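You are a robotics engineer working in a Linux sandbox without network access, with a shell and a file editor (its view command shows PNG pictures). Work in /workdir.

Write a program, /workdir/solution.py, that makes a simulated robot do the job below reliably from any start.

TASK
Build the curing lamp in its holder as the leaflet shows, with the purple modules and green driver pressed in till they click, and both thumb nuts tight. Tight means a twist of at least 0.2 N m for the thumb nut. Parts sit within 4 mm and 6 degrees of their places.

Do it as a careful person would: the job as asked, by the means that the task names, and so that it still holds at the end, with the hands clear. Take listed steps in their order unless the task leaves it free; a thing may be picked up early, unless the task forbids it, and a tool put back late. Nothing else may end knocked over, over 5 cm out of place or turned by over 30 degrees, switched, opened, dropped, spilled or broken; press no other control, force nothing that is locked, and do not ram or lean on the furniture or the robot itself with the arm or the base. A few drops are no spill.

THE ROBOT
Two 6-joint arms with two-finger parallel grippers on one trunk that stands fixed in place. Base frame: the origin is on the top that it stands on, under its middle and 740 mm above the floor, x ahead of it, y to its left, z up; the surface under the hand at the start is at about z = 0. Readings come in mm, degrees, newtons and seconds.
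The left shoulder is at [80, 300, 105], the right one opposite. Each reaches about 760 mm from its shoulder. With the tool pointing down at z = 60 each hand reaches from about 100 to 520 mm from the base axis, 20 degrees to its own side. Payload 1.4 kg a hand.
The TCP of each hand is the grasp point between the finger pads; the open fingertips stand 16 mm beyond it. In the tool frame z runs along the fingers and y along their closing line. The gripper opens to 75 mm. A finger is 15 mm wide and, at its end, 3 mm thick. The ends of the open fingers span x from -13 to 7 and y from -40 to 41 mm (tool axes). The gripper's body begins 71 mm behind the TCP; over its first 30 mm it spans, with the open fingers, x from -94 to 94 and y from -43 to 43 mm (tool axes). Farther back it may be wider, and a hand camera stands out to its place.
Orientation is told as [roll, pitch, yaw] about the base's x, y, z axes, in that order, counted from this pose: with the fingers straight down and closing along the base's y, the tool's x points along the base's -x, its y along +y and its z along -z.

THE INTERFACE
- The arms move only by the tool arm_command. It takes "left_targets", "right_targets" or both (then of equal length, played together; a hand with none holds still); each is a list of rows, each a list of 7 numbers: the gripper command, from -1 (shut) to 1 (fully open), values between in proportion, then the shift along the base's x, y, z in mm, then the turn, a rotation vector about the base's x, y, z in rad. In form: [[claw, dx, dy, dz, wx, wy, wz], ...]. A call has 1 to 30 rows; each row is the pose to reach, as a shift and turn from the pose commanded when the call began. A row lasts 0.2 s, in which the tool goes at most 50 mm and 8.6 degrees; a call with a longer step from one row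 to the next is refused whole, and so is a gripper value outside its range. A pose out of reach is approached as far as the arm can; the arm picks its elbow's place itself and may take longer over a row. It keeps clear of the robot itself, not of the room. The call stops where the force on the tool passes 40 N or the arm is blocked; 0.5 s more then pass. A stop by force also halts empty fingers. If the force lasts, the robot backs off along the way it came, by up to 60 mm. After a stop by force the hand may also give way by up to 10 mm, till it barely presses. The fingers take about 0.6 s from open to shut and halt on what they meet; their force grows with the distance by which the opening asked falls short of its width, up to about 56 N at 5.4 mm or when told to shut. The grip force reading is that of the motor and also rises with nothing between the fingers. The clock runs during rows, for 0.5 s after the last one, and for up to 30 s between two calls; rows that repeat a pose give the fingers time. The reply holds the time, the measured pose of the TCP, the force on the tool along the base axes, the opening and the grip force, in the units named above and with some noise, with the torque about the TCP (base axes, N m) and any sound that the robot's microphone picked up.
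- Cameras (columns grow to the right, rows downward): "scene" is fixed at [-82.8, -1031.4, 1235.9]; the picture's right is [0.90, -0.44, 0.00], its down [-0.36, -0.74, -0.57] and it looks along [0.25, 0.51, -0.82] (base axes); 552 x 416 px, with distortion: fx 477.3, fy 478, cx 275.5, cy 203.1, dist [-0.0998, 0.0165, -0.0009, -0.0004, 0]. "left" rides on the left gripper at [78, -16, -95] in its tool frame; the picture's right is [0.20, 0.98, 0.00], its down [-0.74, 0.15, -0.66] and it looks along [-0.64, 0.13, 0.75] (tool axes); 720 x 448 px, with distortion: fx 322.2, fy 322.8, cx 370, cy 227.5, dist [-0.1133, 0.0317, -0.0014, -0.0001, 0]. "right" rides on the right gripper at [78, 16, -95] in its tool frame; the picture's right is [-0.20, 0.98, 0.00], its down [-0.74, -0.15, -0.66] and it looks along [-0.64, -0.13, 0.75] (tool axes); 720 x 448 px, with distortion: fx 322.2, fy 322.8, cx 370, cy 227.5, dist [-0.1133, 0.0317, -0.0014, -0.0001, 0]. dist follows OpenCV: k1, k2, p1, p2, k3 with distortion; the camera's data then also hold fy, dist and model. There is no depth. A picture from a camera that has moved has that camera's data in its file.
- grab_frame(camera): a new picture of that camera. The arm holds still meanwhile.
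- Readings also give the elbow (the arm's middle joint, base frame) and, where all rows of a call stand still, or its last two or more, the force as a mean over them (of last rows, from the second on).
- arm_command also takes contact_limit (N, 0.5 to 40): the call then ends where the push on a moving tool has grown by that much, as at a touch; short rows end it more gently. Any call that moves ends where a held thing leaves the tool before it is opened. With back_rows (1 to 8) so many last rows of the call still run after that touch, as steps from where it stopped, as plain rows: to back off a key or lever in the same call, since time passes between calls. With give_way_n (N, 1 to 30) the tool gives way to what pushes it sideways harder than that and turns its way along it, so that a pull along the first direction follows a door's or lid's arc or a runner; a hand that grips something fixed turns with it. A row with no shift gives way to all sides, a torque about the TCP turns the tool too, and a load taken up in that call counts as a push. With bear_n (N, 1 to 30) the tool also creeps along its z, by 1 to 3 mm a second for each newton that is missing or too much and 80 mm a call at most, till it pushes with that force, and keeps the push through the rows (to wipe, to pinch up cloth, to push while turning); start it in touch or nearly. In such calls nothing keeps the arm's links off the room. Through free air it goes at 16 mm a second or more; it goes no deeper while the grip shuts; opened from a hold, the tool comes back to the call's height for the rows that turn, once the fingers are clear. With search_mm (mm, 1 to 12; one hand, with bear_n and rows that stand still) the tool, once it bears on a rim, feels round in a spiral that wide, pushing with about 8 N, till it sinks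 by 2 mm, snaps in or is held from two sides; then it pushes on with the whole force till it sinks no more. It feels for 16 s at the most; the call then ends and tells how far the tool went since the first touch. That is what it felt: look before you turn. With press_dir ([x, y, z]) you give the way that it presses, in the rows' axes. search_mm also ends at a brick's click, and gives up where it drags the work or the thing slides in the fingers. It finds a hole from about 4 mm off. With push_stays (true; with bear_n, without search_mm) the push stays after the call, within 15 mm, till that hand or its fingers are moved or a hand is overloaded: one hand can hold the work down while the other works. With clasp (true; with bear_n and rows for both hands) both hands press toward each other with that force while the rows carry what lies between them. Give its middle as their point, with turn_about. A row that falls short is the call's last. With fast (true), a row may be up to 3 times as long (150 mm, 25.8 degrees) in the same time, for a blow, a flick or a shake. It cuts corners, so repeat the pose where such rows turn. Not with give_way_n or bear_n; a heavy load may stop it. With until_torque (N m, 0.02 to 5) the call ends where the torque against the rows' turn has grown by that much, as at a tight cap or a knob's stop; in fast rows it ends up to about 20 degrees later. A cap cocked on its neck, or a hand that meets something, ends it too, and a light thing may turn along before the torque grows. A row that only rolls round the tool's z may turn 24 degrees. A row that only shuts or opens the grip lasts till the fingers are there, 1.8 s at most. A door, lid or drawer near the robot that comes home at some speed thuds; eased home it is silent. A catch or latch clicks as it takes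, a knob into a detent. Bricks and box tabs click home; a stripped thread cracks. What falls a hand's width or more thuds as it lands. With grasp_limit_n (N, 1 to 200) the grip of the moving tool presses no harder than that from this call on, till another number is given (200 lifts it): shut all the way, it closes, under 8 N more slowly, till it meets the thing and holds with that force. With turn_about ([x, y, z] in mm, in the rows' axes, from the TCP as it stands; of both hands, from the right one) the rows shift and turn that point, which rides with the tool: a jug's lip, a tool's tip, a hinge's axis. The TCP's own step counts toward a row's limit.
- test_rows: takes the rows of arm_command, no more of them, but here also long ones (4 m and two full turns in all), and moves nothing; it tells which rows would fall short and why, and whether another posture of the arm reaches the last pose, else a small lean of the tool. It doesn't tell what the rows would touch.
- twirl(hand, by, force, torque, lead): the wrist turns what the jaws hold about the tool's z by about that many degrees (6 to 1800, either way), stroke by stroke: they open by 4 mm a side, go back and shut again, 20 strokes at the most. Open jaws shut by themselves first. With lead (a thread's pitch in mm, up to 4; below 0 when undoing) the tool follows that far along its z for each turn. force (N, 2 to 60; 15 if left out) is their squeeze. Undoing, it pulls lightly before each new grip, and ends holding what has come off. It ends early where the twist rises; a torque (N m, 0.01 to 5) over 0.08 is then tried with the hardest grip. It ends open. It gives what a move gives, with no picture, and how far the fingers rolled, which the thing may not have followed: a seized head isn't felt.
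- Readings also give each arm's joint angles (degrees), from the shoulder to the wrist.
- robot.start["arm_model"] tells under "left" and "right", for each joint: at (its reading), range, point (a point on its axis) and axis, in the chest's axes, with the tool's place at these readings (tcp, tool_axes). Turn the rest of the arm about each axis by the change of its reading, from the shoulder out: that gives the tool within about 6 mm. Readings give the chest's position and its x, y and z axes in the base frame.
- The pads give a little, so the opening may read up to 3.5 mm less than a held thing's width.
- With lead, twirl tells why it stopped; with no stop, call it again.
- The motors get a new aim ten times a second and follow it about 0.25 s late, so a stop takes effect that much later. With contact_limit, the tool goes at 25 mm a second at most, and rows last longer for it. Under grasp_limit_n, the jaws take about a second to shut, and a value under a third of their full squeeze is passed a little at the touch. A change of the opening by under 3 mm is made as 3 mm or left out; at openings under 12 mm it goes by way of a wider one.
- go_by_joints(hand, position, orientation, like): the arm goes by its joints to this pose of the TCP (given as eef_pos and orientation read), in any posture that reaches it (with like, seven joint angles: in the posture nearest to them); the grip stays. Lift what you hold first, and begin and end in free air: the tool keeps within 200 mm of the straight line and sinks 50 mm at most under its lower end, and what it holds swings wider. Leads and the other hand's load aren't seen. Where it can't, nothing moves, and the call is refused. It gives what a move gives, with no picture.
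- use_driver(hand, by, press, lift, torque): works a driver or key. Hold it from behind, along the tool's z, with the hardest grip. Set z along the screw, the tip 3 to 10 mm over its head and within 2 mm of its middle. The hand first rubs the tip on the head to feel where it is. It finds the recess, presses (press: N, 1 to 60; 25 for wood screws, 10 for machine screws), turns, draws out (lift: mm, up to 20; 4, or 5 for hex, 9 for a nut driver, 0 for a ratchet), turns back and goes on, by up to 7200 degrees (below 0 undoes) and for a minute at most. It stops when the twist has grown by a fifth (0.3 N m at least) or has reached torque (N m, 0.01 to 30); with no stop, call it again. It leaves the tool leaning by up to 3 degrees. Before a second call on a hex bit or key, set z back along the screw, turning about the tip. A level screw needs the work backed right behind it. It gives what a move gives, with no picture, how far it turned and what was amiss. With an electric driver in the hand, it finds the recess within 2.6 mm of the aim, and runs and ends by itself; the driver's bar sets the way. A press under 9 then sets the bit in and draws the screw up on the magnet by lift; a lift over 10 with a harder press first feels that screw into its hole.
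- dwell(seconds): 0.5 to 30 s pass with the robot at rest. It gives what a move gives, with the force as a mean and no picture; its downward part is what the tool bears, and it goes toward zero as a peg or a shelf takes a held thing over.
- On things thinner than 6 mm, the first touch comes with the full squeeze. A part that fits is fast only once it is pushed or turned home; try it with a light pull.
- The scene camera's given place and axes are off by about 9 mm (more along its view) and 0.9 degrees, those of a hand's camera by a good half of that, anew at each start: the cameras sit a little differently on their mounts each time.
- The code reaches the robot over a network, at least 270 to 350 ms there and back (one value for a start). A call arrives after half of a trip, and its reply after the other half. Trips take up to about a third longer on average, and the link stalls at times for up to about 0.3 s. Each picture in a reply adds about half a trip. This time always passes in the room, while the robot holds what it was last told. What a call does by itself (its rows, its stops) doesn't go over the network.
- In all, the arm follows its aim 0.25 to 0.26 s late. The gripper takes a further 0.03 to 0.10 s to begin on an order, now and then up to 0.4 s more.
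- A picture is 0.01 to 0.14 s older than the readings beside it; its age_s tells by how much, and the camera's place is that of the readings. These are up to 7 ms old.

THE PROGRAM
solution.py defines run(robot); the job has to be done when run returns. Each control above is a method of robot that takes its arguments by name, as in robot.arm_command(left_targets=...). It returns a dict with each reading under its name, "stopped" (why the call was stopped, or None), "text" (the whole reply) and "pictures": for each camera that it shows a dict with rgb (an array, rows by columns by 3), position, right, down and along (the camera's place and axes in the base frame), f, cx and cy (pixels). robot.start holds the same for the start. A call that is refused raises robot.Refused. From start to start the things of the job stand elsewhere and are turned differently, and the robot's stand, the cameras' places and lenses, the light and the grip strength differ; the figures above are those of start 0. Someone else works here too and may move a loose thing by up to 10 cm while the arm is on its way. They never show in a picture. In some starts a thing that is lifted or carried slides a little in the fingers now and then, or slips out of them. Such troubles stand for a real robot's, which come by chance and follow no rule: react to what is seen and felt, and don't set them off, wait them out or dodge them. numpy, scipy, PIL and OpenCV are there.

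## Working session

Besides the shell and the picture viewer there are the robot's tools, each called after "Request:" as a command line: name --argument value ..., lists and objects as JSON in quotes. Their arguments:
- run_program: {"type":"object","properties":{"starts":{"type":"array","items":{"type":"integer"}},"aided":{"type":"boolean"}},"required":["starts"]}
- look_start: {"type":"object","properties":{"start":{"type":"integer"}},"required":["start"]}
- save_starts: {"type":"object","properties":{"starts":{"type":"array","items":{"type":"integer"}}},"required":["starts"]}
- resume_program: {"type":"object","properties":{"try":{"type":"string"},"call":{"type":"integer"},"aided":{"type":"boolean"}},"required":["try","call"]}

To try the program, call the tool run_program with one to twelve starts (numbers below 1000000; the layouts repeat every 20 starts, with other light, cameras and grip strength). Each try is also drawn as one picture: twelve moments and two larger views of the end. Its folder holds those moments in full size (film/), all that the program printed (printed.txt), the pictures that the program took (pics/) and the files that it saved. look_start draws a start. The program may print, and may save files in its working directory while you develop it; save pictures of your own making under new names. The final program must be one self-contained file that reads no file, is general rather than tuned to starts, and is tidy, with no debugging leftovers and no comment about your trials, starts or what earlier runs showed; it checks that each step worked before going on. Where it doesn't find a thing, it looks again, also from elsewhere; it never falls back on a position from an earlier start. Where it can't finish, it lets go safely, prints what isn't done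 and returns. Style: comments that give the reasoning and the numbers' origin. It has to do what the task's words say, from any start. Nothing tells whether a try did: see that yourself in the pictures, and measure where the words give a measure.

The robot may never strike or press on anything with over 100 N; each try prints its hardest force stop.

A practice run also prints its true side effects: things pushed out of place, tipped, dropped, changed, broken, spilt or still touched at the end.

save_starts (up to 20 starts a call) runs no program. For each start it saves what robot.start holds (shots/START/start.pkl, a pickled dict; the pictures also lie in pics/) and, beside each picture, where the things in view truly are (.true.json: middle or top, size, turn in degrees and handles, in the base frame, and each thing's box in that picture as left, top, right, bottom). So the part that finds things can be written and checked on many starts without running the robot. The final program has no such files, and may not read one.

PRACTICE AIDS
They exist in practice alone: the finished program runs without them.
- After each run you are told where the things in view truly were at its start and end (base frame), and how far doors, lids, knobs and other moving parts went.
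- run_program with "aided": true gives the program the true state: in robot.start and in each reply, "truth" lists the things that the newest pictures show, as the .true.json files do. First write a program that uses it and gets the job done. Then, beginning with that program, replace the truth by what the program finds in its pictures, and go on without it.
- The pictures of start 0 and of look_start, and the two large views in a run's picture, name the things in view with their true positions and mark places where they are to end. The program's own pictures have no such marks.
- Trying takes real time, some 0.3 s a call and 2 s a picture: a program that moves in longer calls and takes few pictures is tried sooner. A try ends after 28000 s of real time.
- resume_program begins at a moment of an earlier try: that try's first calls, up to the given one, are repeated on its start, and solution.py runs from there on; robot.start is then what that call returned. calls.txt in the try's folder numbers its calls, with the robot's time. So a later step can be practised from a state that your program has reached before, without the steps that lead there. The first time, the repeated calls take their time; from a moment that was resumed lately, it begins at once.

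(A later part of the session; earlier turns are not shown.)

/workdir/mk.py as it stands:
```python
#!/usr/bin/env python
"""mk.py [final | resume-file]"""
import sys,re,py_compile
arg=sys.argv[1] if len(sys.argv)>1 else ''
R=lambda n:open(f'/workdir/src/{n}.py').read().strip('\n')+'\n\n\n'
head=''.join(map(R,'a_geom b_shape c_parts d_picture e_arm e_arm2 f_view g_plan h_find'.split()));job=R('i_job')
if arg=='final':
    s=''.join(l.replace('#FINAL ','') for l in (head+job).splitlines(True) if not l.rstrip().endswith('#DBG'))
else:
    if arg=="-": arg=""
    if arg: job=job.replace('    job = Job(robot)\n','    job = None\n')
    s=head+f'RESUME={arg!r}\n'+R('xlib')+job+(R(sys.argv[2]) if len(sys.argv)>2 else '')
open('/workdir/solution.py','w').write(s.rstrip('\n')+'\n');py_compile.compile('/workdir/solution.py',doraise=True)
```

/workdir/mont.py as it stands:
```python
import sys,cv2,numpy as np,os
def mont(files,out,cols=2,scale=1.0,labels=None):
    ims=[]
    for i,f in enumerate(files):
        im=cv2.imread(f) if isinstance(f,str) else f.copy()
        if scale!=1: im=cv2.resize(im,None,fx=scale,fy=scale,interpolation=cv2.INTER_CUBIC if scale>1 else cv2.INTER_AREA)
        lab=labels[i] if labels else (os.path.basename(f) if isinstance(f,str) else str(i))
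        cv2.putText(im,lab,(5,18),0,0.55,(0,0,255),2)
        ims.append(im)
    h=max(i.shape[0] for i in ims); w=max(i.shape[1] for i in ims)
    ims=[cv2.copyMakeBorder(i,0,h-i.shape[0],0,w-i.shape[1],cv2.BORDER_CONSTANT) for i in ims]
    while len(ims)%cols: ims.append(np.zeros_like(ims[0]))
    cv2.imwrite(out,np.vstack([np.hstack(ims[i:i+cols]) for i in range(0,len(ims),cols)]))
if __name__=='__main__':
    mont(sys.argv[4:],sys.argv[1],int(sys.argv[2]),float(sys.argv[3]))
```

Request:
run_program --starts '[200,201,202,203,204,205,206,207,208,209]' --aided false

```text
start 200: the program ran to its end; ended at 1171 s after 466 calls; force stops 0; side effects: none; picture: runs/040_start200/film.png
truly, at the start (base frame, mm): reflector middle [297.0, 132.0, 18.0], turned -109.0 degrees; reflector middle [275.0, 66.0, 18.0], turned -109.0 degrees; reflector middle [252.0, -1.0, 18.0], turned -109.0 degrees; lamp housing middle [345.0, 42.0, 32.0], turned -109.0 degrees; rod lens middle [322.0, -670.0, 22.0], turned 1.0 degrees; glare hood middle [393.0, -669.0, 16.0], turned -89.0 degrees; light module middle [234.0, 154.0, 11.0], turned -109.0 degrees; light module middle [211.0, 87.0, 11.0], turned -109.0 degrees; light module middle [189.0, 21.0, 11.0], turned -109.0 degrees; thumb nut middle [252.0, -677.0, 12.0], turned -89.0 degrees; thumb nut middle [254.0, -747.0, 12.0], turned -89.0 degrees; driver block middle [255.0, -597.0, 22.0], turned -89.0 degrees; finned lamp base middle [310.0, -300.0, 60.0], turned -90.0 degrees; leaflet middle [618.0, -400.0, 133.0], turned -76.0 degrees; kitting tray middle [282.0, 63.0, 7.0], turned -109.0 degrees; lens cradle middle [322.0, -670.0, 12.0], turned -89.0 degrees
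truly, at the end (base frame, mm): reflector middle [312.0, -234.0, 65.0], turned 160.0 degrees; reflector middle [312.0, -314.0, 65.0], turned 161.0 degrees; reflector middle [311.0, -274.0, 65.0], turned -172.0 degrees; lamp housing middle [311.0, -275.0, 74.0], turned -90.0 degrees; rod lens middle [310.0, -274.0, 92.0], turned 0.0 degrees; glare hood middle [312.0, -275.0, 95.0], turned 90.0 degrees; light module middle [311.0, -234.0, 53.0], turned 176.0 degrees; light module middle [311.0, -314.0, 53.0], turned -167.0 degrees; light module middle [311.0, -274.0, 53.0], turned -139.0 degrees; thumb nut middle [311.0, -352.0, 115.0], turned -135.0 degrees; thumb nut middle [311.0, -196.0, 115.0], turned -164.0 degrees; driver block middle [311.0, -399.0, 64.0], turned -90.0 degrees; lens cradle middle [321.0, -670.0, 12.0], turned -90.0 degrees; kitting tray middle [327.0, -670.0, 7.0], turned -89.0 degrees; finned lamp base middle [311.0, -299.0, 60.0], turned -90.0 degrees
Done: 4 clicks heard, nuts tightened to 0.42 0.49 N m

start 201: the program ran to its end; ended at 1107 s after 451 calls; force stops 0; side effects: none; picture: runs/040_start201/film.png
truly, at the start (base frame, mm): reflector middle [244.0, 84.0, 18.0], turned -60.0 degrees; reflector middle [279.0, 24.0, 18.0], turned -60.0 degrees; reflector middle [314.0, -37.0, 18.0], turned -60.0 degrees; lamp housing middle [343.0, 61.0, 32.0], turned -60.0 degrees; rod lens middle [279.0, -649.0, 22.0], turned -2.0 degrees; glare hood middle [350.0, -652.0, 16.0], turned -93.0 degrees; light module middle [186.0, 51.0, 11.0], turned -60.0 degrees; light module middle [221.0, -10.0, 11.0], turned -60.0 degrees; light module middle [256.0, -71.0, 11.0], turned -60.0 degrees; thumb nut middle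 [209.0, -650.0, 12.0], turned -93.0 degrees; thumb nut middle [206.0, -720.0, 12.0], turned -93.0 degrees; driver block middle [218.0, -571.0, 22.0], turned -93.0 degrees; finned lamp base middle [310.0, -300.0, 60.0], turned -90.0 degrees; leaflet middle [604.0, -257.0, 133.0], turned -89.0 degrees; kitting tray middle [286.0, 28.0, 7.0], turned -60.0 degrees; lens cradle middle [279.0, -649.0, 12.0], turned -93.0 degrees
truly, at the end (base frame, mm): reflector middle [311.0, -274.0, 65.0], turned -165.0 degrees; reflector middle [311.0, -314.0, 65.0], turned -120.0 degrees; lamp housing middle [311.0, -275.0, 74.0], turned -90.0 degrees; rod lens middle [311.0, -274.0, 92.0], turned 0.0 degrees; glare hood middle [312.0, -274.0, 95.0], turned 90.0 degrees; light module middle [311.0, -314.0, 53.0], turned -120.0 degrees; light module middle [311.0, -274.0, 53.0], turned -90.0 degrees; light module middle [311.0, -234.0, 53.0], turned -75.0 degrees; thumb nut middle [311.0, -352.0, 115.0], turned -131.0 degrees; thumb nut middle [311.0, -196.0, 115.0], turned -109.0 degrees; driver block middle [310.0, -399.0, 64.0], turned -90.0 degrees; lens cradle middle [279.0, -649.0, 12.0], turned -93.0 degrees; kitting tray middle [284.0, -649.0, 7.0], turned -93.0 degrees; finned lamp base middle [311.0, -299.0, 60.0], turned -90.0 degrees
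Done: 4 clicks heard, nuts tightened to 0.37 0.45 N m

start 202: the program ran to its end; ended at 1220 s after 474 calls; force stops 0; side effects: none; picture: runs/040_start202/film.png
truly, at the start (base frame, mm): reflector middle [331.0, 313.0, 18.0], turned -106.0 degrees; reflector middle [311.0, 246.0, 18.0], turned -106.0 degrees; reflector middle [292.0, 179.0, 18.0], turned -106.0 degrees; lamp housing middle [382.0, 225.0, 32.0], turned -106.0 degrees; rod lens middle [307.0, -425.0, 22.0], turned -14.0 degrees; glare hood middle [376.0, -443.0, 16.0], turned -104.0 degrees; light module middle [267.0, 332.0, 11.0], turned -106.0 degrees; light module middle [247.0, 265.0, 11.0], turned -106.0 degrees; light module middle [227.0, 198.0, 11.0], turned -106.0 degrees; thumb nut middle [238.0, -413.0, 12.0], turned -104.0 degrees; thumb nut middle [221.0, -481.0, 12.0], turned -104.0 degrees; kitting tray middle [319.0, 244.0, 7.0], turned -106.0 degrees; lens cradle middle [307.0, -425.0, 12.0], turned -104.0 degrees; kitting tray middle [312.0, -427.0, 7.0], turned -104.0 degrees; finned lamp base middle [310.0, -100.0, 60.0], turned -90.0 degrees; leaflet middle [629.0, -209.0, 133.0], turned -79.0 degrees
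truly, at the end (base frame, mm): lamp housing middle [311.0, -75.0, 74.0], turned 90.0 degrees; rod lens middle [311.0, -74.0, 92.0], turned 0.0 degrees; glare hood middle [312.0, -74.0, 95.0], turned -90.0 degrees; thumb nut middle [311.0, 4.0, 115.0], turned -135.0 degrees; thumb nut middle [311.0, -152.0, 115.0], turned -134.0 degrees; driver block middle [311.0, -199.0, 64.0], turned -90.0 degrees; lens cradle middle [305.0, -425.0, 12.0], turned -104.0 degrees; kitting tray middle [312.0, -427.0, 7.0], turned -104.0 degrees; kitting tray middle [319.0, 244.0, 7.0], turned -106.0 degrees
Done: 4 clicks heard, nuts tightened to 0.42 0.39 N m

start 203: the program ran to its end; ended at 1126 s after 452 calls; force stops 0; side effects: none; picture: runs/040_start203/film.png
truly, at the start (base frame, mm): reflector middle [266.0, 125.0, 18.0], turned -71.0 degrees; reflector middle [288.0, 58.0, 18.0], turned -71.0 degrees; reflector middle [310.0, -8.0, 18.0], turned -71.0 degrees; lamp housing middle [358.0, 82.0, 32.0], turned -71.0 degrees; rod lens middle [272.0, -625.0, 22.0], turned -23.0 degrees; glare hood middle [337.0, -653.0, 16.0], turned -113.0 degrees; light module middle [202.0, 104.0, 11.0], turned -71.0 degrees; light module middle [225.0, 37.0, 11.0], turned -71.0 degrees; light module middle [247.0, -29.0, 11.0], turned -71.0 degrees; thumb nut middle [205.0, -602.0, 12.0], turned -113.0 degrees; thumb nut middle [178.0, -667.0, 12.0], turned -113.0 degrees; driver block middle [241.0, -531.0, 22.0], turned -113.0 degrees; finned lamp base middle [310.0, -300.0, 60.0], turned -90.0 degrees; leaflet middle [615.0, -311.0, 133.0], turned -79.0 degrees; kitting tray middle [296.0, 61.0, 7.0], turned -71.0 degrees; lens cradle middle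 [272.0, -625.0, 12.0], turned -113.0 degrees
truly, at the end (base frame, mm): reflector middle [311.0, -234.0, 65.0], turned -162.0 degrees; reflector middle [311.0, -314.0, 65.0], turned -117.0 degrees; reflector middle [310.0, -274.0, 65.0], turned -147.0 degrees; lamp housing middle [311.0, -274.0, 74.0], turned -90.0 degrees; rod lens middle [311.0, -274.0, 92.0], turned 180.0 degrees; glare hood middle [312.0, -275.0, 96.0], turned 90.0 degrees; light module middle [311.0, -234.0, 53.0], turned -101.0 degrees; light module middle [311.0, -314.0, 53.0], turned -116.0 degrees; light module middle [311.0, -274.0, 53.0], turned -86.0 degrees; thumb nut middle [311.0, -196.0, 116.0], turned -21.0 degrees; thumb nut middle [311.0, -352.0, 116.0], turned -30.0 degrees; driver block middle [310.0, -399.0, 64.0], turned -90.0 degrees; lens cradle middle [271.0, -625.0, 12.0], turned -113.0 degrees; kitting tray middle [276.0, -627.0, 7.0], turned -113.0 degrees; finned lamp base middle [311.0, -299.0, 60.0], turned -90.0 degrees
Done: 4 clicks heard, nuts tightened to 0.44 0.39 N m

start 204: the program ran to its end; ended at 1126 s after 465 calls; force stops 0; side effects: none; picture: runs/040_start204/film.png
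truly, at the start (base frame, mm): reflector middle [315.0, 379.0, 18.0], turned -103.0 degrees; reflector middle [299.0, 311.0, 18.0], turned -103.0 degrees; reflector middle [282.0, 243.0, 18.0], turned -103.0 degrees; lamp housing middle [371.0, 294.0, 32.0], turned -103.0 degrees; rod lens middle [308.0, -360.0, 22.0], turned 3.0 degrees; glare hood middle [379.0, -356.0, 16.0], turned -87.0 degrees; light module middle [250.0, 395.0, 11.0], turned -103.0 degrees; light module middle [234.0, 327.0, 11.0], turned -103.0 degrees; thumb nut middle [239.0, -368.0, 12.0], turned -87.0 degrees; thumb nut middle [242.0, -438.0, 12.0], turned -87.0 degrees; driver block middle [240.0, -288.0, 22.0], turned -87.0 degrees; kitting tray middle [306.0, 309.0, 7.0], turned -103.0 degrees; lens cradle middle [308.0, -360.0, 12.0], turned -87.0 degrees; kitting tray middle [313.0, -360.0, 7.0], turned -87.0 degrees; leaflet middle [629.0, -113.0, 133.0], turned -75.0 degrees; finned lamp base middle [310.0, 0.0, 60.0], turned -90.0 degrees
truly, at the end (base frame, mm): lamp housing middle [311.0, 25.0, 74.0], turned 90.0 degrees; rod lens middle [311.0, 26.0, 92.0], turned 0.0 degrees; glare hood middle [312.0, 25.0, 95.0], turned -90.0 degrees; thumb nut middle [311.0, 104.0, 115.0], turned -142.0 degrees; thumb nut middle [311.0, -52.0, 115.0], turned -146.0 degrees; driver block middle [311.0, -99.0, 64.0], turned -90.0 degrees; lens cradle middle [308.0, -360.0, 12.0], turned -87.0 degrees; kitting tray middle [313.0, -360.0, 7.0], turned -87.0 degrees; kitting tray middle [306.0, 309.0, 7.0], turned -103.0 degrees
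Done: 4 clicks heard, nuts tightened to 0.4 0.36 N m

start 205: the program ran to its end; ended at 1130 s after 462 calls; force stops 0; side effects: none; picture: runs/040_start205/film.png
truly, at the start (base frame, mm): reflector middle [349.0, 441.0, 18.0], turned -93.0 degrees; reflector middle [346.0, 371.0, 18.0], turned -93.0 degrees; reflector middle [343.0, 302.0, 18.0], turned -93.0 degrees; lamp housing middle [420.0, 368.0, 32.0], turned -93.0 degrees; rod lens middle [287.0, -325.0, 22.0], turned -18.0 degrees; glare hood middle [354.0, -347.0, 16.0], turned -108.0 degrees; light module middle [282.0, 445.0, 11.0], turned -93.0 degrees; light module middle [279.0, 375.0, 11.0], turned -93.0 degrees; light module middle [276.0, 305.0, 11.0], turned -93.0 degrees; thumb nut middle [218.0, -308.0, 12.0], turned -108.0 degrees; thumb nut middle [197.0, -375.0, 12.0], turned -108.0 degrees; driver block middle [248.0, -234.0, 22.0], turned -108.0 degrees; kitting tray middle [354.0, 371.0, 7.0], turned -93.0 degrees; lens cradle middle [287.0, -325.0, 12.0], turned -108.0 degrees; kitting tray middle [291.0, -326.0, 7.0], turned -108.0 degrees; leaflet middle [600.0, -140.0, 133.0], turned -78.0 degrees
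truly, at the end (base frame, mm): lamp housing middle [311.0, 25.0, 74.0], turned 90.0 degrees; rod lens middle [311.0, 25.0, 92.0], turned 0.0 degrees; glare hood middle [311.0, 25.0, 95.0], turned -90.0 degrees; thumb nut middle [311.0, -52.0, 115.0], turned 165.0 degrees; thumb nut middle [197.0, -375.0, 12.0], turned -108.0 degrees; driver block middle [311.0, -99.0, 64.0], turned -90.0 degrees; lens cradle middle [286.0, -325.0, 12.0], turned -108.0 degrees; kitting tray middle [291.0, -326.0, 7.0], turned -108.0 degrees; kitting tray middle [354.0, 371.0, 7.0], turned -93.0 degrees
Not done, as the thumb nut could not be mounted: thumb nut

start 206: the program ran to its end; ended at 1106 s after 436 calls; force stops 0; side effects: none; picture: runs/040_start206/film.png
truly, at the start (base frame, mm): reflector middle [257.0, 104.0, 18.0], turned -69.0 degrees; reflector middle [282.0, 39.0, 18.0], turned -69.0 degrees; reflector middle [307.0, -27.0, 18.0], turned -69.0 degrees; lamp housing middle [351.0, 65.0, 32.0], turned -69.0 degrees; rod lens middle [271.0, -613.0, 22.0], turned -1.0 degrees; glare hood middle [342.0, -615.0, 16.0], turned -91.0 degrees; light module middle [195.0, 80.0, 11.0], turned -69.0 degrees; light module middle [219.0, 15.0, 11.0], turned -69.0 degrees; light module middle [244.0, -51.0, 11.0], turned -69.0 degrees; thumb nut middle [201.0, -617.0, 12.0], turned -91.0 degrees; thumb nut middle [199.0, -687.0, 12.0], turned -91.0 degrees; driver block middle [207.0, -537.0, 22.0], turned -91.0 degrees; finned lamp base middle [310.0, -300.0, 60.0], turned -90.0 degrees; leaflet middle [642.0, -352.0, 133.0], turned -90.0 degrees; kitting tray middle [290.0, 41.0, 7.0], turned -69.0 degrees; lens cradle middle [271.0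, -613.0, 12.0], turned -91.0 degrees
truly, at the end (base frame, mm): reflector middle [311.0, -274.0, 65.0], turned -174.0 degrees; reflector middle [310.0, -314.0, 65.0], turned -128.0 degrees; reflector middle [311.0, -234.0, 65.0], turned -144.0 degrees; lamp housing middle [311.0, -275.0, 74.0], turned -90.0 degrees; rod lens middle [311.0, -274.0, 92.0], turned 0.0 degrees; glare hood middle [312.0, -276.0, 96.0], turned 90.0 degrees; light module middle [311.0, -234.0, 53.0], turned -99.0 degrees; light module middle [311.0, -314.0, 53.0], turned -127.0 degrees; light module middle [311.0, -274.0, 53.0], turned -128.0 degrees; thumb nut middle [311.0, -196.0, 116.0], turned 26.0 degrees; lens cradle middle [271.0, -613.0, 12.0], turned -91.0 degrees; kitting tray middle [276.0, -613.0, 7.0], turned -91.0 degrees; finned lamp base middle [311.0, -299.0, 60.0], turned -90.0 degrees
Done: 4 clicks heard, nuts tightened to 0.44 0.45 N m

start 207: the program ran to its end; ended at 1061 s after 437 calls; force stops 0; side effects: none; picture: runs/040_start207/film.png
truly, at the start (base frame, mm): reflector middle [227.0, 71.0, 18.0], turned -69.0 degrees; reflector middle [252.0, 6.0, 18.0], turned -69.0 degrees; reflector middle [278.0, -59.0, 18.0], turned -69.0 degrees; lamp housing middle [321.0, 33.0, 32.0], turned -69.0 degrees; rod lens middle [287.0, -637.0, 22.0], turned -27.0 degrees; glare hood middle [350.0, -670.0, 16.0], turned -117.0 degrees; light module middle [164.0, 47.0, 11.0], turned -69.0 degrees; light module middle [190.0, -18.0, 11.0], turned -69.0 degrees; light module middle [215.0, -84.0, 11.0], turned -69.0 degrees; thumb nut middle [223.0, -610.0, 12.0], turned -117.0 degrees; thumb nut middle [191.0, -672.0, 12.0],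 turned -117.0 degrees; driver block middle [264.0, -541.0, 22.0], turned -117.0 degrees; finned lamp base middle [310.0, -300.0, 60.0], turned -90.0 degrees; leaflet middle [620.0, -396.0, 133.0], turned -103.0 degrees; kitting tray middle [260.0, 9.0, 7.0], turned -69.0 degrees; lens cradle middle [287.0, -637.0, 12.0], turned -117.0 degrees
truly, at the end (base frame, mm): reflector middle [311.0, -274.0, 65.0], turned -100.0 degrees; reflector middle [312.0, -234.0, 65.0], turned -100.0 degrees; lamp housing middle [311.0, -275.0, 74.0], turned -90.0 degrees; rod lens middle [312.0, -274.0, 92.0], turned 179.0 degrees; glare hood middle [312.0, -275.0, 95.0], turned -90.0 degrees; light module middle [311.0, -234.0, 53.0], turned -100.0 degrees; light module middle [311.0, -314.0, 53.0], turned -114.0 degrees; thumb nut middle [311.0, -196.0, 115.0], turned -128.0 degrees; thumb nut middle [310.0, -352.0, 115.0], turned -146.0 degrees; driver block middle [310.0, -399.0, 64.0], turned -90.0 degrees; lens cradle middle [287.0, -637.0, 12.0], turned -117.0 degrees; kitting tray middle [292.0, -639.0, 7.0], turned -117.0 degrees; finned lamp base middle [311.0, -299.0, 60.0], turned -90.0 degrees
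Done: 4 clicks heard, nuts tightened to 0.36 0.3 N m

start 208: the program ran to its end; ended at 1112 s after 455 calls; force stops 0; side effects: none; picture: runs/040_start208/film.png
truly, at the start (base frame, mm): reflector middle [325.0, 128.0, 18.0], turned -90.0 degrees; reflector middle [325.0, 58.0, 18.0], turned -90.0 degrees; reflector middle [325.0, -12.0, 18.0], turned -90.0 degrees; lamp housing middle [399.0, 58.0, 32.0], turned -90.0 degrees; rod lens middle [248.0, -657.0, 22.0], turned 29.0 degrees; glare hood middle [311.0, -623.0, 16.0], turned -61.0 degrees; light module middle [258.0, 128.0, 11.0], turned -90.0 degrees; light module middle [258.0, 58.0, 11.0], turned -90.0 degrees; light module middle [258.0, -12.0, 11.0], turned -90.0 degrees; thumb nut middle [189.0, -695.0, 12.0], turned -61.0 degrees; thumb nut middle [223.0, -756.0, 12.0], turned -61.0 degrees; driver block middle [155.0, -622.0, 22.0], turned -61.0 degrees; finned lamp base middle [310.0, -300.0, 60.0], turned -90.0 degrees; leaflet middle [621.0, -207.0, 133.0], turned -94.0 degrees; kitting tray middle [333.0, 58.0, 7.0], turned -90.0 degrees; kitting tray middle [253.0, -655.0, 7.0], turned -61.0 degrees
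truly, at the end (base frame, mm): reflector middle [311.0, -234.0, 65.0], turned 180.0 degrees; reflector middle [311.0, -314.0, 65.0], turned -121.0 degrees; reflector middle [310.0, -274.0, 65.0], turned -151.0 degrees; lamp housing middle [310.0, -275.0, 74.0], turned -90.0 degrees; rod lens middle [310.0, -275.0, 92.0], turned 180.0 degrees; glare hood middle [310.0, -274.0, 95.0], turned 90.0 degrees; light module middle [310.0, -234.0, 53.0], turned -151.0 degrees; light module middle [310.0, -314.0, 53.0], turned -135.0 degrees; light module middle [310.0, -274.0, 53.0], turned -76.0 degrees; thumb nut middle [310.0, -352.0, 115.0], turned -90.0 degrees; thumb nut middle [310.0, -196.0, 115.0], turned -109.0 degrees; driver block middle [310.0, -399.0, 64.0], turned 90.0 degrees; lens cradle middle [248.0, -657.0, 12.0], turned -61.0 degrees; kitting tray middle [253.0, -655.0, 7.0], turned -61.0 degrees; finned lamp base middle [310.0, -299.0, 60.0], turned -90.0 degrees
Done: 4 clicks heard, nuts tightened to 0.42 0.38 N m

start 209: the program ran to its end; ended at 1104 s after 450 calls; force stops 0; side effects: none; picture: runs/040_start209/film.png
truly, at the start (base frame, mm): reflector middle [252.0, 121.0, 18.0], turned -103.0 degrees; reflector middle [235.0, 53.0, 18.0], turned -103.0 degrees; reflector middle [219.0, -16.0, 18.0], turned -103.0 degrees; lamp housing middle [308.0, 36.0, 32.0], turned -103.0 degrees; rod lens middle [280.0, -674.0, 22.0], turned 32.0 degrees; light module middle [186.0, 136.0, 11.0], turned -103.0 degrees; light module middle [170.0, 68.0, 11.0], turned -103.0 degrees; light module middle [154.0, 0.0, 11.0], turned -103.0 degrees; thumb nut middle [223.0, -715.0, 12.0], turned -58.0 degrees; thumb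 nut middle [260.0, -775.0, 12.0], turned -58.0 degrees; driver block middle [185.0, -645.0, 22.0], turned -58.0 degrees; finned lamp base middle [310.0, -300.0, 60.0], turned -90.0 degrees; leaflet middle [550.0, -192.0, 133.0], turned -90.0 degrees; kitting tray middle [243.0, 51.0, 7.0], turned -103.0 degrees; kitting tray middle [284.0, -672.0, 7.0], turned -58.0 degrees; lens cradle middle [280.0, -674.0, 12.0], turned -58.0 degrees
truly, at the end (base frame, mm): reflector middle [311.0, -274.0, 65.0], turned -178.0 degrees; reflector middle [311.0, -313.0, 65.0], turned 167.0 degrees; reflector middle [311.0, -234.0, 65.0], turned -163.0 degrees; lamp housing middle [311.0, -275.0, 74.0], turned -90.0 degrees; rod lens middle [312.0, -275.0, 92.0], turned -180.0 degrees; glare hood middle [312.0, -275.0, 95.0], turned 90.0 degrees; light module middle [311.0, -234.0, 53.0], turned -149.0 degrees; light module middle [311.0, -314.0, 53.0], turned -164.0 degrees; light module middle [311.0, -274.0, 53.0], turned -133.0 degrees; thumb nut middle [311.0, -352.0, 115.0], turned -111.0 degrees; thumb nut middle [311.0, -196.0, 115.0], turned -105.0 degrees; driver block middle [311.0, -399.0, 64.0], turned 90.0 degrees; lens cradle middle [280.0, -674.0, 12.0], turned -58.0 degrees; kitting tray middle [284.0, -672.0, 7.0], turned -58.0 degrees; finned lamp base middle [311.0, -299.0, 60.0], turned -90.0 degrees
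Done: 4 clicks heard, nuts tightened to 0.36 0.36 N m
```

```bash
cd /workdir; d=runs/040_start205; ls $d; ls $d/pics | tail -50 | tr '\n' ' '; echo; tail -85 $d/calls.txt | awk '{printf "%s %s %s; ", $1,$2,substr($4,1,4)}'
```

```text
calls.txt
film
film.png
pics
printed.txt
solution.py
451_right.json 451_right.png 453_right.json 453_right.png 455_right.json 455_right.png 458_left.json 458_left.png 461_left.json 461_left.png 463_left.json 463_left.png 465_left.json 465_left.png 467_left.json 467_left.png 469_left.json 469_left.png 471_left.json 471_left.png 473_left.json 473_left.png 475_left.json 475_left.png 477_left.json 477_left.png 480_right.json 480_right.png 482_right.json 482_right.png 484_right.json 484_right.png 486_right.json 486_right.png 488_right.json 488_right.png 492_left.json 492_left.png 496_left.json 496_left.png 498_left.json 498_left.png 502_left.json 502_left.png 504_left.json 504_left.png 506_left.json 506_left.png 510_left.json 510_left.png 
378 924.4 arm_; 379 928.5 arm_; 380 928.8 grab; 381 930.3 arm_; 382 931.5 arm_; 383 934.4 arm_; 384 934.7 grab; 385 940.6 arm_; 386 947.5 arm_; 387 947.9 grab; 388 950.0 arm_; 389 952.8 arm_; 390 953.1 grab; 391 956.9 arm_; 392 958.5 arm_; 393 960.1 arm_; 394 960.5 grab; 395 962.0 arm_; 396 963.2 arm_; 397 967.1 arm_; 398 967.4 grab; 399 972.4 arm_; 400 972.7 grab; 401 976.0 arm_; 402 976.3 grab; 403 979.6 arm_; 404 980.0 grab; 405 983.8 arm_; 406 984.1 grab; 407 987.6 arm_; 408 988.0 grab; 409 994.9 arm_; 410 1000.8 arm_; 411 1001.1 grab; 412 1004.6 arm_; 413 1004.9 grab; 414 1008.3 arm_; 415 1008.6 grab; 416 1011.8 arm_; 417 1012.1 grab; 418 1015.0 arm_; 419 1015.4 grab; 420 1021.9 arm_; 421 1022.2 grab; 422 1025.5 arm_; 423 1025.8 grab; 424 1028.6 arm_; 425 1028.9 grab; 426 1031.9 arm_; 427 1032.3 grab;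 428 1035.1 arm_; 429 1035.4 grab; 430 1038.3 arm_; 431 1039.9 arm_; 432 1040.3 grab; 433 1043.2 arm_; 434 1043.5 grab; 435 1046.3 arm_; 436 1046.7 grab; 437 1049.8 arm_; 438 1050.1 grab; 439 1053.2 arm_; 440 1053.5 grab; 441 1075.6 arm_; 442 1079.7 arm_; 443 1080.0 grab; 444 1082.4 arm_; 445 1083.6 arm_; 446 1088.5 arm_; 447 1088.8 grab; 448 1093.6 arm_; 449 1093.9 grab; 450 1096.2 arm_; 451 1097.5 arm_; 452 1100.1 arm_; 453 1100.4 grab; 454 1105.2 arm_; 455 1105.5 grab; 456 1114.6 arm_; 457 1114.9 grab; 458 1117.4 arm_; 459 1118.6 arm_; 460 1123.6 arm_; 461 1123.9 grab; 462 1129.9 arm_; 
```

View /workdir/runs/040_start205/film.png

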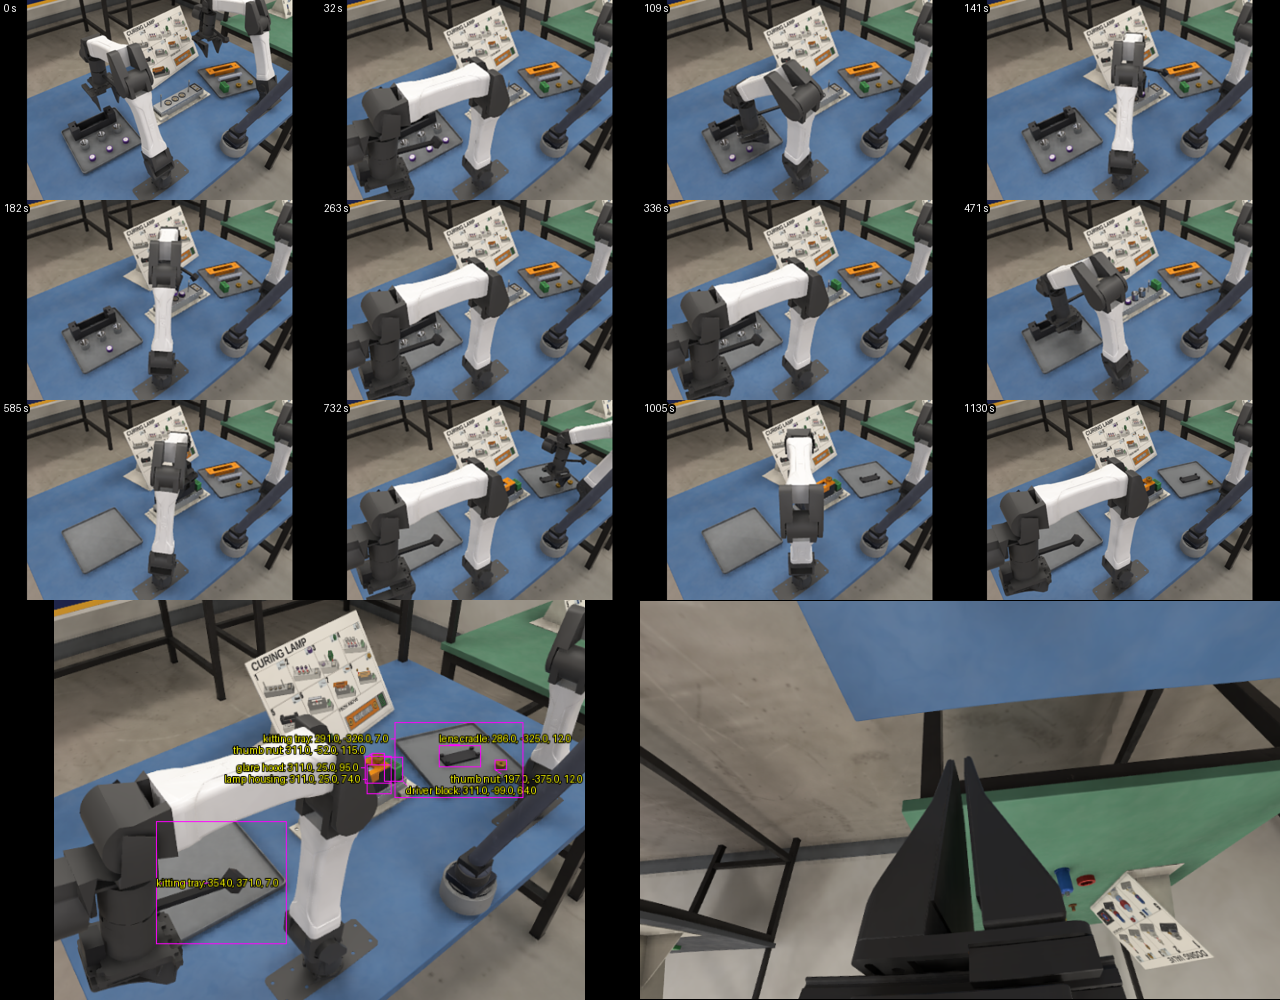

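```bash
cd /workdir; d=runs/040_start205; ls $d/pics/*.png | sed 's/.*\///' | tr '\n' ' ' ; cat $d/pics/455_right.json; sed -n 352,378p $d/calls.txt | awk '{printf "%s %s %s; ", $1,$2,substr($4,1,4)}'; python - <<'E'
import glob,cv2,numpy as np
fs=sorted(glob.glob('runs/040_start205/pics/*.png'))[-42:]
ims=[]
for f in fs:
    im=cv2.resize(cv2.imread(f),(300,187));cv2.putText(im,f.split('/')[-1][:-4],(3,14),0,0.5,(0,255,255),1);ims.append(im)
while len(ims)%6: ims.append(0*ims[0])
cv2.imwrite('v/m205.png',np.vstack([np.hstack(ims[i:i+6]) for i in range(0,len(ims),6)]))
E
```

```text
000_left.png 000_right.png 000_scene.png 004_right.png 006_right.png 009_right.png 011_right.png 014_right.png 016_right.png 021_left.png 023_left.png 026_left.png 029_left.png 031_left.png 034_left.png 038_left.png 042_left.png 047_left.png 050_left.png 063_left.png 066_left.png 070_left.png 074_left.png 079_left.png 081_left.png 091_left.png 094_left.png 097_left.png 102_left.png 108_left.png 111_left.png 119_left.png 123_right.png 127_right.png 133_right.png 137_right.png 139_right.png 151_right.png 155_left.png 158_left.png 163_left.png 167_left.png 169_left.png 180_left.png 183_left.png 186_left.png 191_left.png 195_left.png 197_left.png 204_left.png 206_left.png 209_left.png 214_left.png 219_left.png 221_left.png 229_left.png 232_left.png 236_left.png 243_left.png 249_left.png 252_left.png 267_left.png 270_right.png 273_right.png 278_right.png 282_right.png 285_right.png 298_right.png 300_right.png 303_right.png 307_right.png 312_right.png 315_right.png 323_right.png 325_right.png 328_right.png 333_right.png 337_right.png 339_right.png 351_right.png 398_right.png 401_right.png 404_right.png 408_right.png 411_left.png 415_left.png 419_right.png 423_right.png 426_left.png 430_left.png 433_right.png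 437_right.png 441_right.png 445_right.png 447_right.png 449_right.png 451_right.png 453_right.png 455_right.png 458_left.png 461_left.png 463_left.png 465_left.png 467_left.png 469_left.png 471_left.png 473_left.png 475_left.png 477_left.png 480_right.png 482_right.png 484_right.png 486_right.png 488_right.png 492_left.png 496_left.png 498_left.png 502_left.png 504_left.png 506_left.png 510_left.png {"position": [78.0, -217.3, 270.8], "right": [-0.8843, 0.4658, 0.0319], "down": [0.319, 0.553, 0.7697], "along": [0.3409, 0.6908, -0.6376], "f": 322.2, "cx": 370.0, "cy": 227.5, "fy": 322.8, "dist": [-0.1133, 0.0317, -0.0014, -0.0001, 0], "model": "radial", "age_s": 0.047}352 871.4 arm_; 353 871.7 grab; 354 873.9 arm_; 355 876.7 arm_; 356 877.1 grab; 357 879.6 arm_; 358 881.3 arm_; 359 881.6 grab; 360 883.1 arm_; 361 884.3 arm_; 362 887.6 arm_; 363 888.0 grab; 364 894.1 arm_; 365 897.0 arm_; 366 897.3 grab; 367 898.8 arm_; 368 900.0 arm_; 369 903.1 arm_; 370 903.4 grab; 371 907.0 arm_; 372 912.7 arm_; 373 913.0 grab; 374 914.7 arm_; 375 915.9 arm_; 376 918.6 arm_; 377 918.9 grab; 378 924.4 arm_; 
```

View /workdir/v/m205.png

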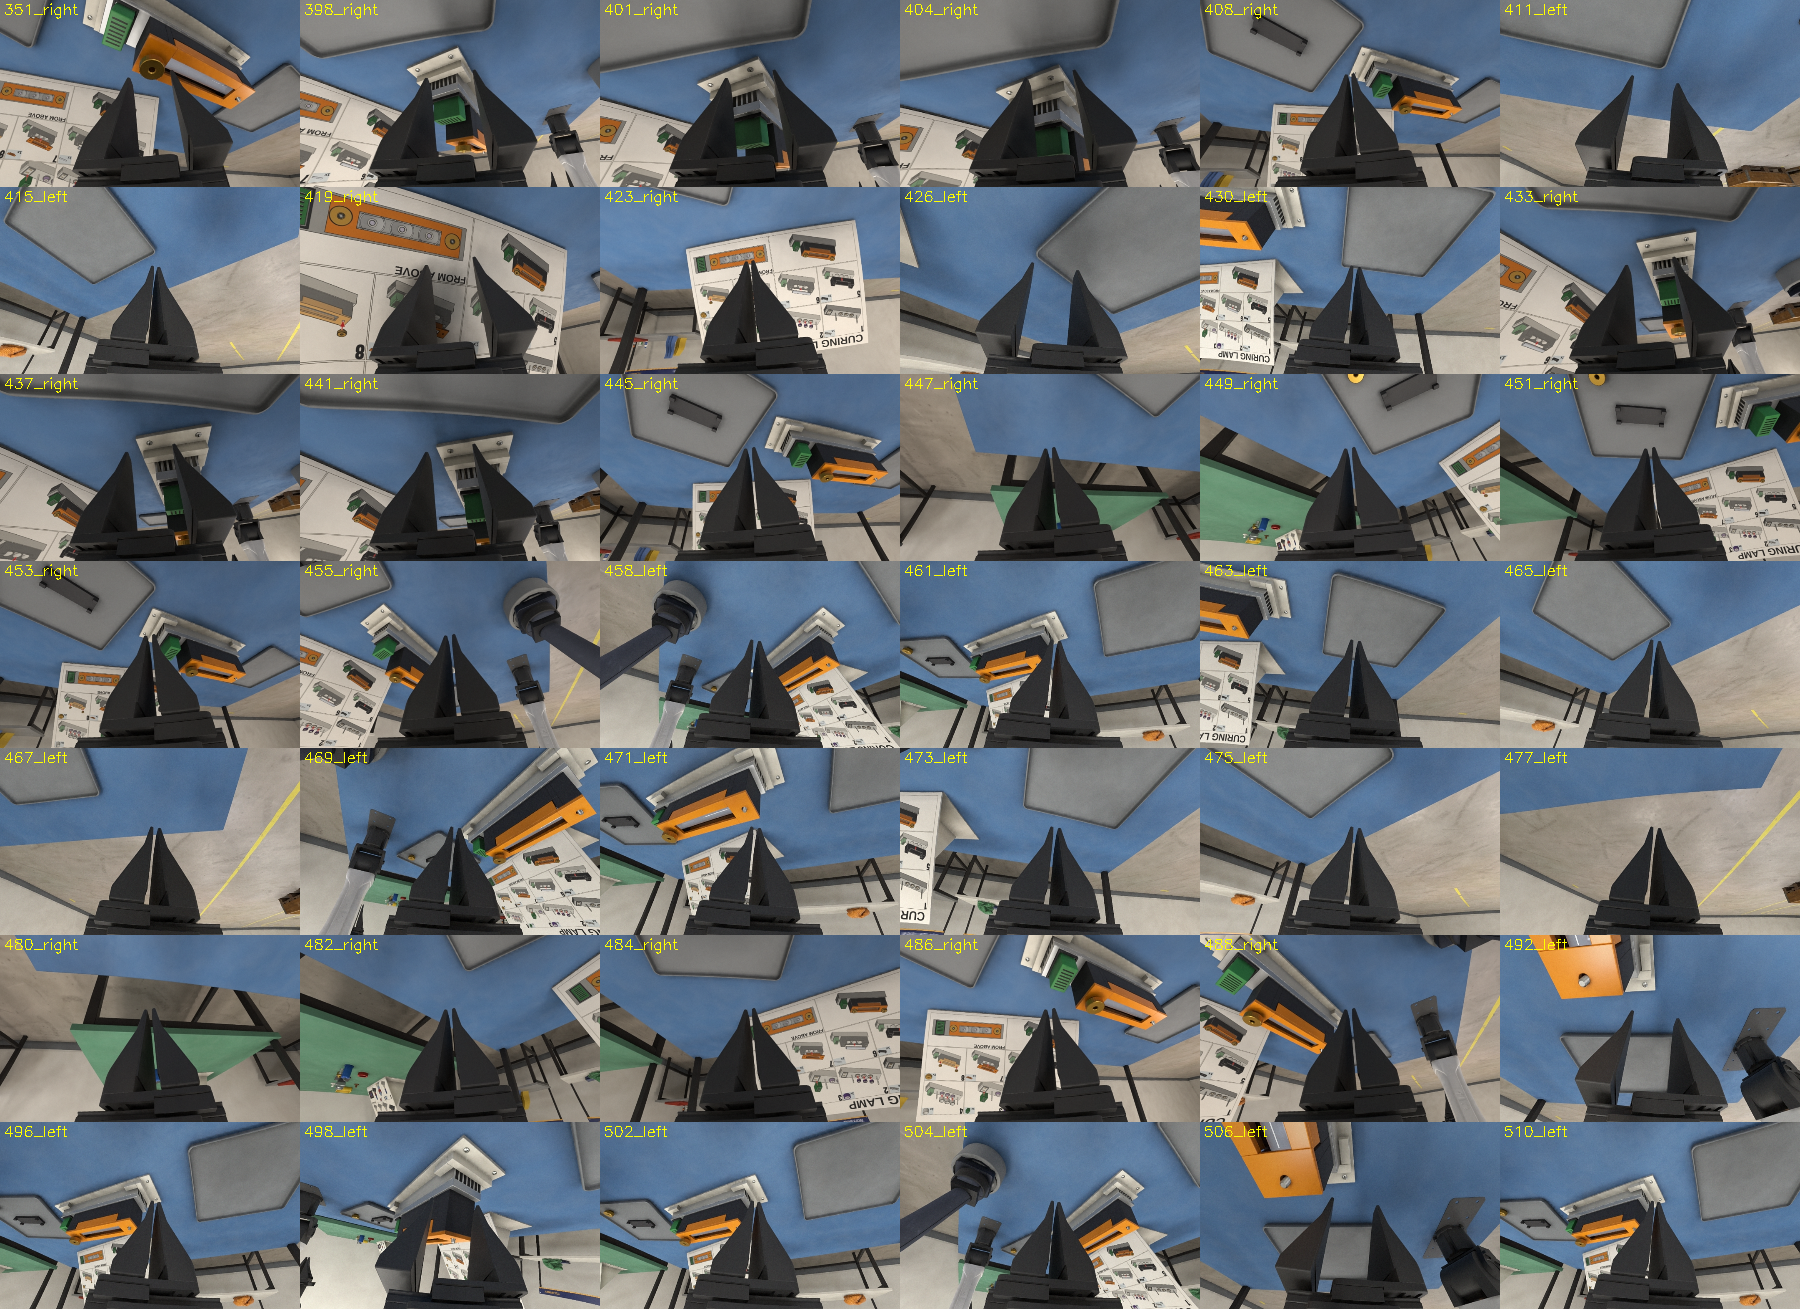

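```bash
cd /workdir; ./mk.py; cat dev.py
```

```text
import pickle,json,glob,sys,time
def note(*a): pass
say=mark=note
for _f in 'a_geom b_shape c_parts d_picture e_arm e_arm2 f_view g_plan h_find'.split(): exec(compile(open(f'/workdir/src/{_f}.py').read(),_f,'exec'))
from mont import mont
np.set_printoptions(precision=2,suppress=True,linewidth=200)
class Fake:
    def __init__(s,start): s.start=start
KIND={'light module':MODULE,'reflector':REFLECTOR,'thumb nut':NUT,'driver block':DRIVER,'lamp housing':HOUSING,'glare hood':HOOD,'rod lens':LENS}
KIND.update({k.name:k for k in list(KIND.values())})
def truepose(k): return upright((*k['centre'][:2],0 if k['name']=='finned lamp base' else k['foot_top_z'][0]),k['yaw']+(0 if k['name']=='rod lens' else 90))
def log(run): return pickle.load(open(glob.glob(f'/workdir/runs/{run}*')[-1]+'/log.pkl','rb'))
def views(run,final=True):
    L=log(run);start=L[0][1]
    if 'arm_model' not in start or len(start.get('pictures',{}))<3: start=log(sorted(glob.glob('/workdir/runs/*_'+run.split('_')[1]))[0].split('/')[-1])[0][1]
    link=Link(Fake(start));V=[]
    for a,e in zip(link.arms,L[-1][1]): a.errors=e
    for l in L:
        if l[0]!='pic': continue
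        d=l[3];link.reply=d['reply'];a=link.arms[l[1]=='left'];a.joints=d['joints'];a.load=None
        if d['load']: a.load=Part(KIND[d['load'][0]],None);a.load.grip=d['load'][1];a.load.taken=d['load'][-1]
        v=View(a,l[4]);v.tag,v.truth,v.d,v.part,v.call=l[2],l[5],d,a.load,d['call']
        v.lamp=Thing(Assembly((BASE,np.eye(4)),*[(k.shape.blank() if k is REFLECTOR else k.shape,frame((0,y,z-5.5*(k is NUT)))) for k,y,z in STEPS[:d['done']]]),L[-1][2] if d['lamp'] is None else d['lamp'])
        v.kind=STEPS[min(d['done'],11)][0];V.append(v)
    return V
def draw(v,fits=(),box=(0,0,720,448),sc=1,shapes=()):
    im=cv2.resize((255*(v.picture.rgb[box[1]:box[3],box[0]:box[2],::-1]/255)**.75).astype(np.uint8),None,fx=sc,fy=sc,interpolation=cv2.INTER_CUBIC)
    def dots(P,cols):
        for p,c in zip(P,cols): cv2.circle(im,tuple(np.round(((p-box[:2]+.5)*sc-.5)*8).astype(int)),8,c,-1,cv2.LINE_AA,3)
    for f in fits:
        if f.count: dots(v.picture.pixels(apply(f.pose,f.place)),[(0,255,0) if ok else (0,0,255) for ok in f.found])
    for s,p in shapes:
        P=v.picture.outline(s,p,[])[1];dots(P,[(0,255,255)]*len(P))
    return im
```

Request:
run_program --starts '[205]' --aided true

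```text
start 205: the program ran to its end; ended at 1179 s after 476 calls; force stops 0; side effects: none; picture: runs/041_start205/film.png
truly, at the start (base frame, mm): reflector middle [349.0, 441.0, 18.0], turned -93.0 degrees; reflector middle [346.0, 371.0, 18.0], turned -93.0 degrees; reflector middle [343.0, 302.0, 18.0], turned -93.0 degrees; lamp housing middle [420.0, 368.0, 32.0], turned -93.0 degrees; rod lens middle [287.0, -325.0, 22.0], turned -18.0 degrees; glare hood middle [354.0, -347.0, 16.0], turned -108.0 degrees; light module middle [282.0, 445.0, 11.0], turned -93.0 degrees; light module middle [279.0, 375.0, 11.0], turned -93.0 degrees; light module middle [276.0, 305.0, 11.0], turned -93.0 degrees; thumb nut middle [218.0, -308.0, 12.0], turned -108.0 degrees; thumb nut middle [197.0, -375.0, 12.0], turned -108.0 degrees; driver block middle [248.0, -234.0, 22.0], turned -108.0 degrees; kitting tray middle [354.0, 371.0, 7.0], turned -93.0 degrees; lens cradle middle [287.0, -325.0, 12.0], turned -108.0 degrees; kitting tray middle [291.0, -326.0, 7.0], turned -108.0 degrees; leaflet middle [600.0, -140.0, 133.0], turned -78.0 degrees
truly, at the end (base frame, mm): lamp housing middle [310.0, 24.0, 74.0], turned 90.0 degrees; rod lens middle [311.0, 25.0, 92.0], turned 0.0 degrees; glare hood middle [311.0, 25.0, 95.0], turned -90.0 degrees; thumb nut middle [311.0, -53.0, 115.0], turned 164.0 degrees; thumb nut middle [197.0, -375.0, 12.0], turned -108.0 degrees; driver block middle [310.0, -100.0, 64.0], turned -90.0 degrees; lens cradle middle [286.0, -325.0, 12.0], turned -108.0 degrees; kitting tray middle [291.0, -326.0, 7.0], turned -108.0 degrees; kitting tray middle [354.0, 371.0, 7.0], turned -93.0 degrees
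Not done, as the thumb nut could not be mounted: thumb nut
left 1 call 475 t 1173.0 cpu 303
```

```bash
cd /workdir; grep -E "^(==|NOT|SURVEY|REPLAN|SNAG|BAD|NO WAY)" runs/041_start205/say.txt | cut -c1-150; grep -A40 "^== thumb" runs/041_start205/say.txt | grep -E "^(==|refit)" | cut -c1-120 | tail -32
```

```text
== light module left lean 0 cost 12.6 [284.8 305.1   5.6] known 11 call 24 t 53.0 cpu 98
== light module left lean 0 cost 11.7 [294.2 444.8   6.7] known 12 call 47 t 136.4 cpu 111
== light module left lean 0 cost 12.9 [290.7 375.1   6.3] known 11 call 71 t 193.7 cpu 124
NOT THERE ('TRUE', [299.0, 450.0, 11.0], -103.0, 0, 4.0)
== light module left lean 0 cost 13.5 [311.6 451.1   4.8] known 12 call 80 t 216.8 cpu 138
== driver right lean 0 cost 8.9 [ 248.3 -232.1    3.4] known 11 call 104 t 284.2 cpu 151
== reflector left lean 0 cost 10.5 [356.5 369.5   3.8] known 10 call 134 t 363.6 cpu 171
== reflector left lean 0 cost 10.6 [361.7 442.4   7. ] known 9 call 159 t 431.2 cpu 187
== reflector left lean 0 cost 13.2 [353.9 301.8   5.8] known 8 call 185 t 497.6 cpu 201
== housing left lean 12 cost 11.7 [431.2 367.9   7.7] known 7 call 209 t 556.4 cpu 212
== rod lens right lean 12 cost 14.2 [ 290.6 -327.5   11.1] known 6 call 243 t 635.9 cpu 222
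== hood right lean 12 cost 11.5 [ 358.6 -349.5    5.4] known 6 call 274 t 711.6 cpu 230
== thumb nut right lean 6 cost 10.7 [ 222.5 -310.     3.9] known 5 call 297 t 758.5 cpu 238
== thumb nut right lean 18 cost 15.3 [ 333.7 -183.5    7.3] known 4 call 373 t 920.9 cpu 242
NOT THERE ('TRUE', [310.0, -53.0, 115.0], 164.0, 0, 107.0)
== thumb nut left lean 0 cost 10.2 [461.9  44.7   6.3] known 3 call 382 t 937.8 cpu 245
NOT THERE ('TRUE', [310.0, -53.0, 115.0], 164.0, 0, 107.0)
== thumb nut right lean 18 cost 13.9 [ 551.9 -185.4   10.8] known 2 call 389 t 957.3 cpu 247
NOT THERE ('TRUE', [310.0, -53.0, 115.0], 164.0, 0, 107.0)
SURVEY thumb nut call 396 t 974.7 cpu 247
== thumb nut left lean 0 cost 14.6 [ 267.8 -153.9   12.8] known 4 call 438 t 1061.4 cpu 286
NOT THERE ('TRUE', [310.0, -53.0, 115.0], 164.0, 0, 107.0)
== thumb nut left lean 0 cost 12.2 [267.6 153.8  13.2] known 3 call 446 t 1106.0 cpu 288
REPLAN
== thumb nut left lean 30 cost 26.2 [285.  135.4  17.5] known 3 call 452 t 1123.0 cpu 292
REPLAN
NO WAY thumb nut [('thumb nut', array([306.4, 130.1,  19.6])), ('thumb nut', array([275.3, 154.4,  13.3])), ('thumb nut', array([264.7,  -9.2,  10.2])
SURVEY thumb nut call 461 t 1140.8 cpu 297
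== thumb nut left lean 0 cost 13.3 [268.7 150.9  13.4] known 1 call 463 t 1145.7 cpu 298
REPLAN
== thumb nut left lean 24 cost 25.8 [284.4 136.2  17.5] known 2 call 469 t 1162.4 cpu 301
REPLAN
== thumb nut right lean 6 cost 10.7 [ 222.5 -310.     3.9] known 5 call 297 t 758.5 cpu 238
refit 20 0.92 55 0.88 [ 1.8  0.7 -0.  -0.  -0.1  0. ] 3.9
refit 6 0.88 53 0.82 [-2.  -0.5  2.5 -0.  -0.  -0. ] 6.4
refit 3 0.87 52 0.78 [ 0.8  0.2 -0.6  0.  -0.   0. ] 5.7
== thumb nut right lean 18 cost 15.3 [ 333.7 -183.5    7.3] known 4 call 373 t 920.9 cpu 242
refit 20 0.57 34 0.38 [ 19.1 -10.3  -0.9  -0.    0.   -0. ] 6.3
refit 6 0.45 27 0.31 [-1.2  0.2 -1.2  0.  -0.  -0. ] 5.2
== thumb nut left lean 0 cost 10.2 [461.9  44.7   6.3] known 3 call 382 t 937.8 cpu 245
refit 20 0.32 19 0.26 [ -3.  -23.8  -0.1   0.    0.   -0. ] 6.3
== thumb nut right lean 18 cost 13.9 [ 551.9 -185.4   10.8] known 2 call 389 t 957.3 cpu 247
refit 20 0.42 25 0.41 [10.8  0.3  0.5  0.  -0.   0. ] 11.3
== thumb nut left lean 0 cost 14.6 [ 267.8 -153.9   12.8] known 4 call 438 t 1061.4 cpu 286
refit 20 0.42 21 0.36 [-22.9 -15.8   0.2   0.   -0.   -0. ] 13.0
== thumb nut left lean 0 cost 12.2 [267.6 153.8  13.2] known 3 call 446 t 1106.0 cpu 288
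refit 20 0.54 29 0.38 [-13.3 -21.6   4.3  -0.    0.   -0. ] 17.5
== thumb nut left lean 30 cost 26.2 [285.  135.4  17.5] known 3 call 452 t 1123.0 cpu 292
refit 20 0.56 30 0.43 [ 9.5 14.9  1.1  0.  -0.  -0. ] 18.6
refit 6 0.58 25 0.54 [5.7 0.9 1.  0.1 0.  0. ] 19.6
== thumb nut left lean 0 cost 13.3 [268.7 150.9  13.4] known 1 call 463 t 1145.7 cpu 298
refit 20 0.59 35 0.44 [-10.1 -19.    4.1  -0.   -0.   -0. ] 17.5
== thumb nut left lean 24 cost 25.8 [284.4 136.2  17.5] known 2 call 469 t 1162.4 cpu 301
refit 20 0.64 21 0.33 [21.1 -3.8  4.5 -0.  -0.  -0. ] 21.9
```

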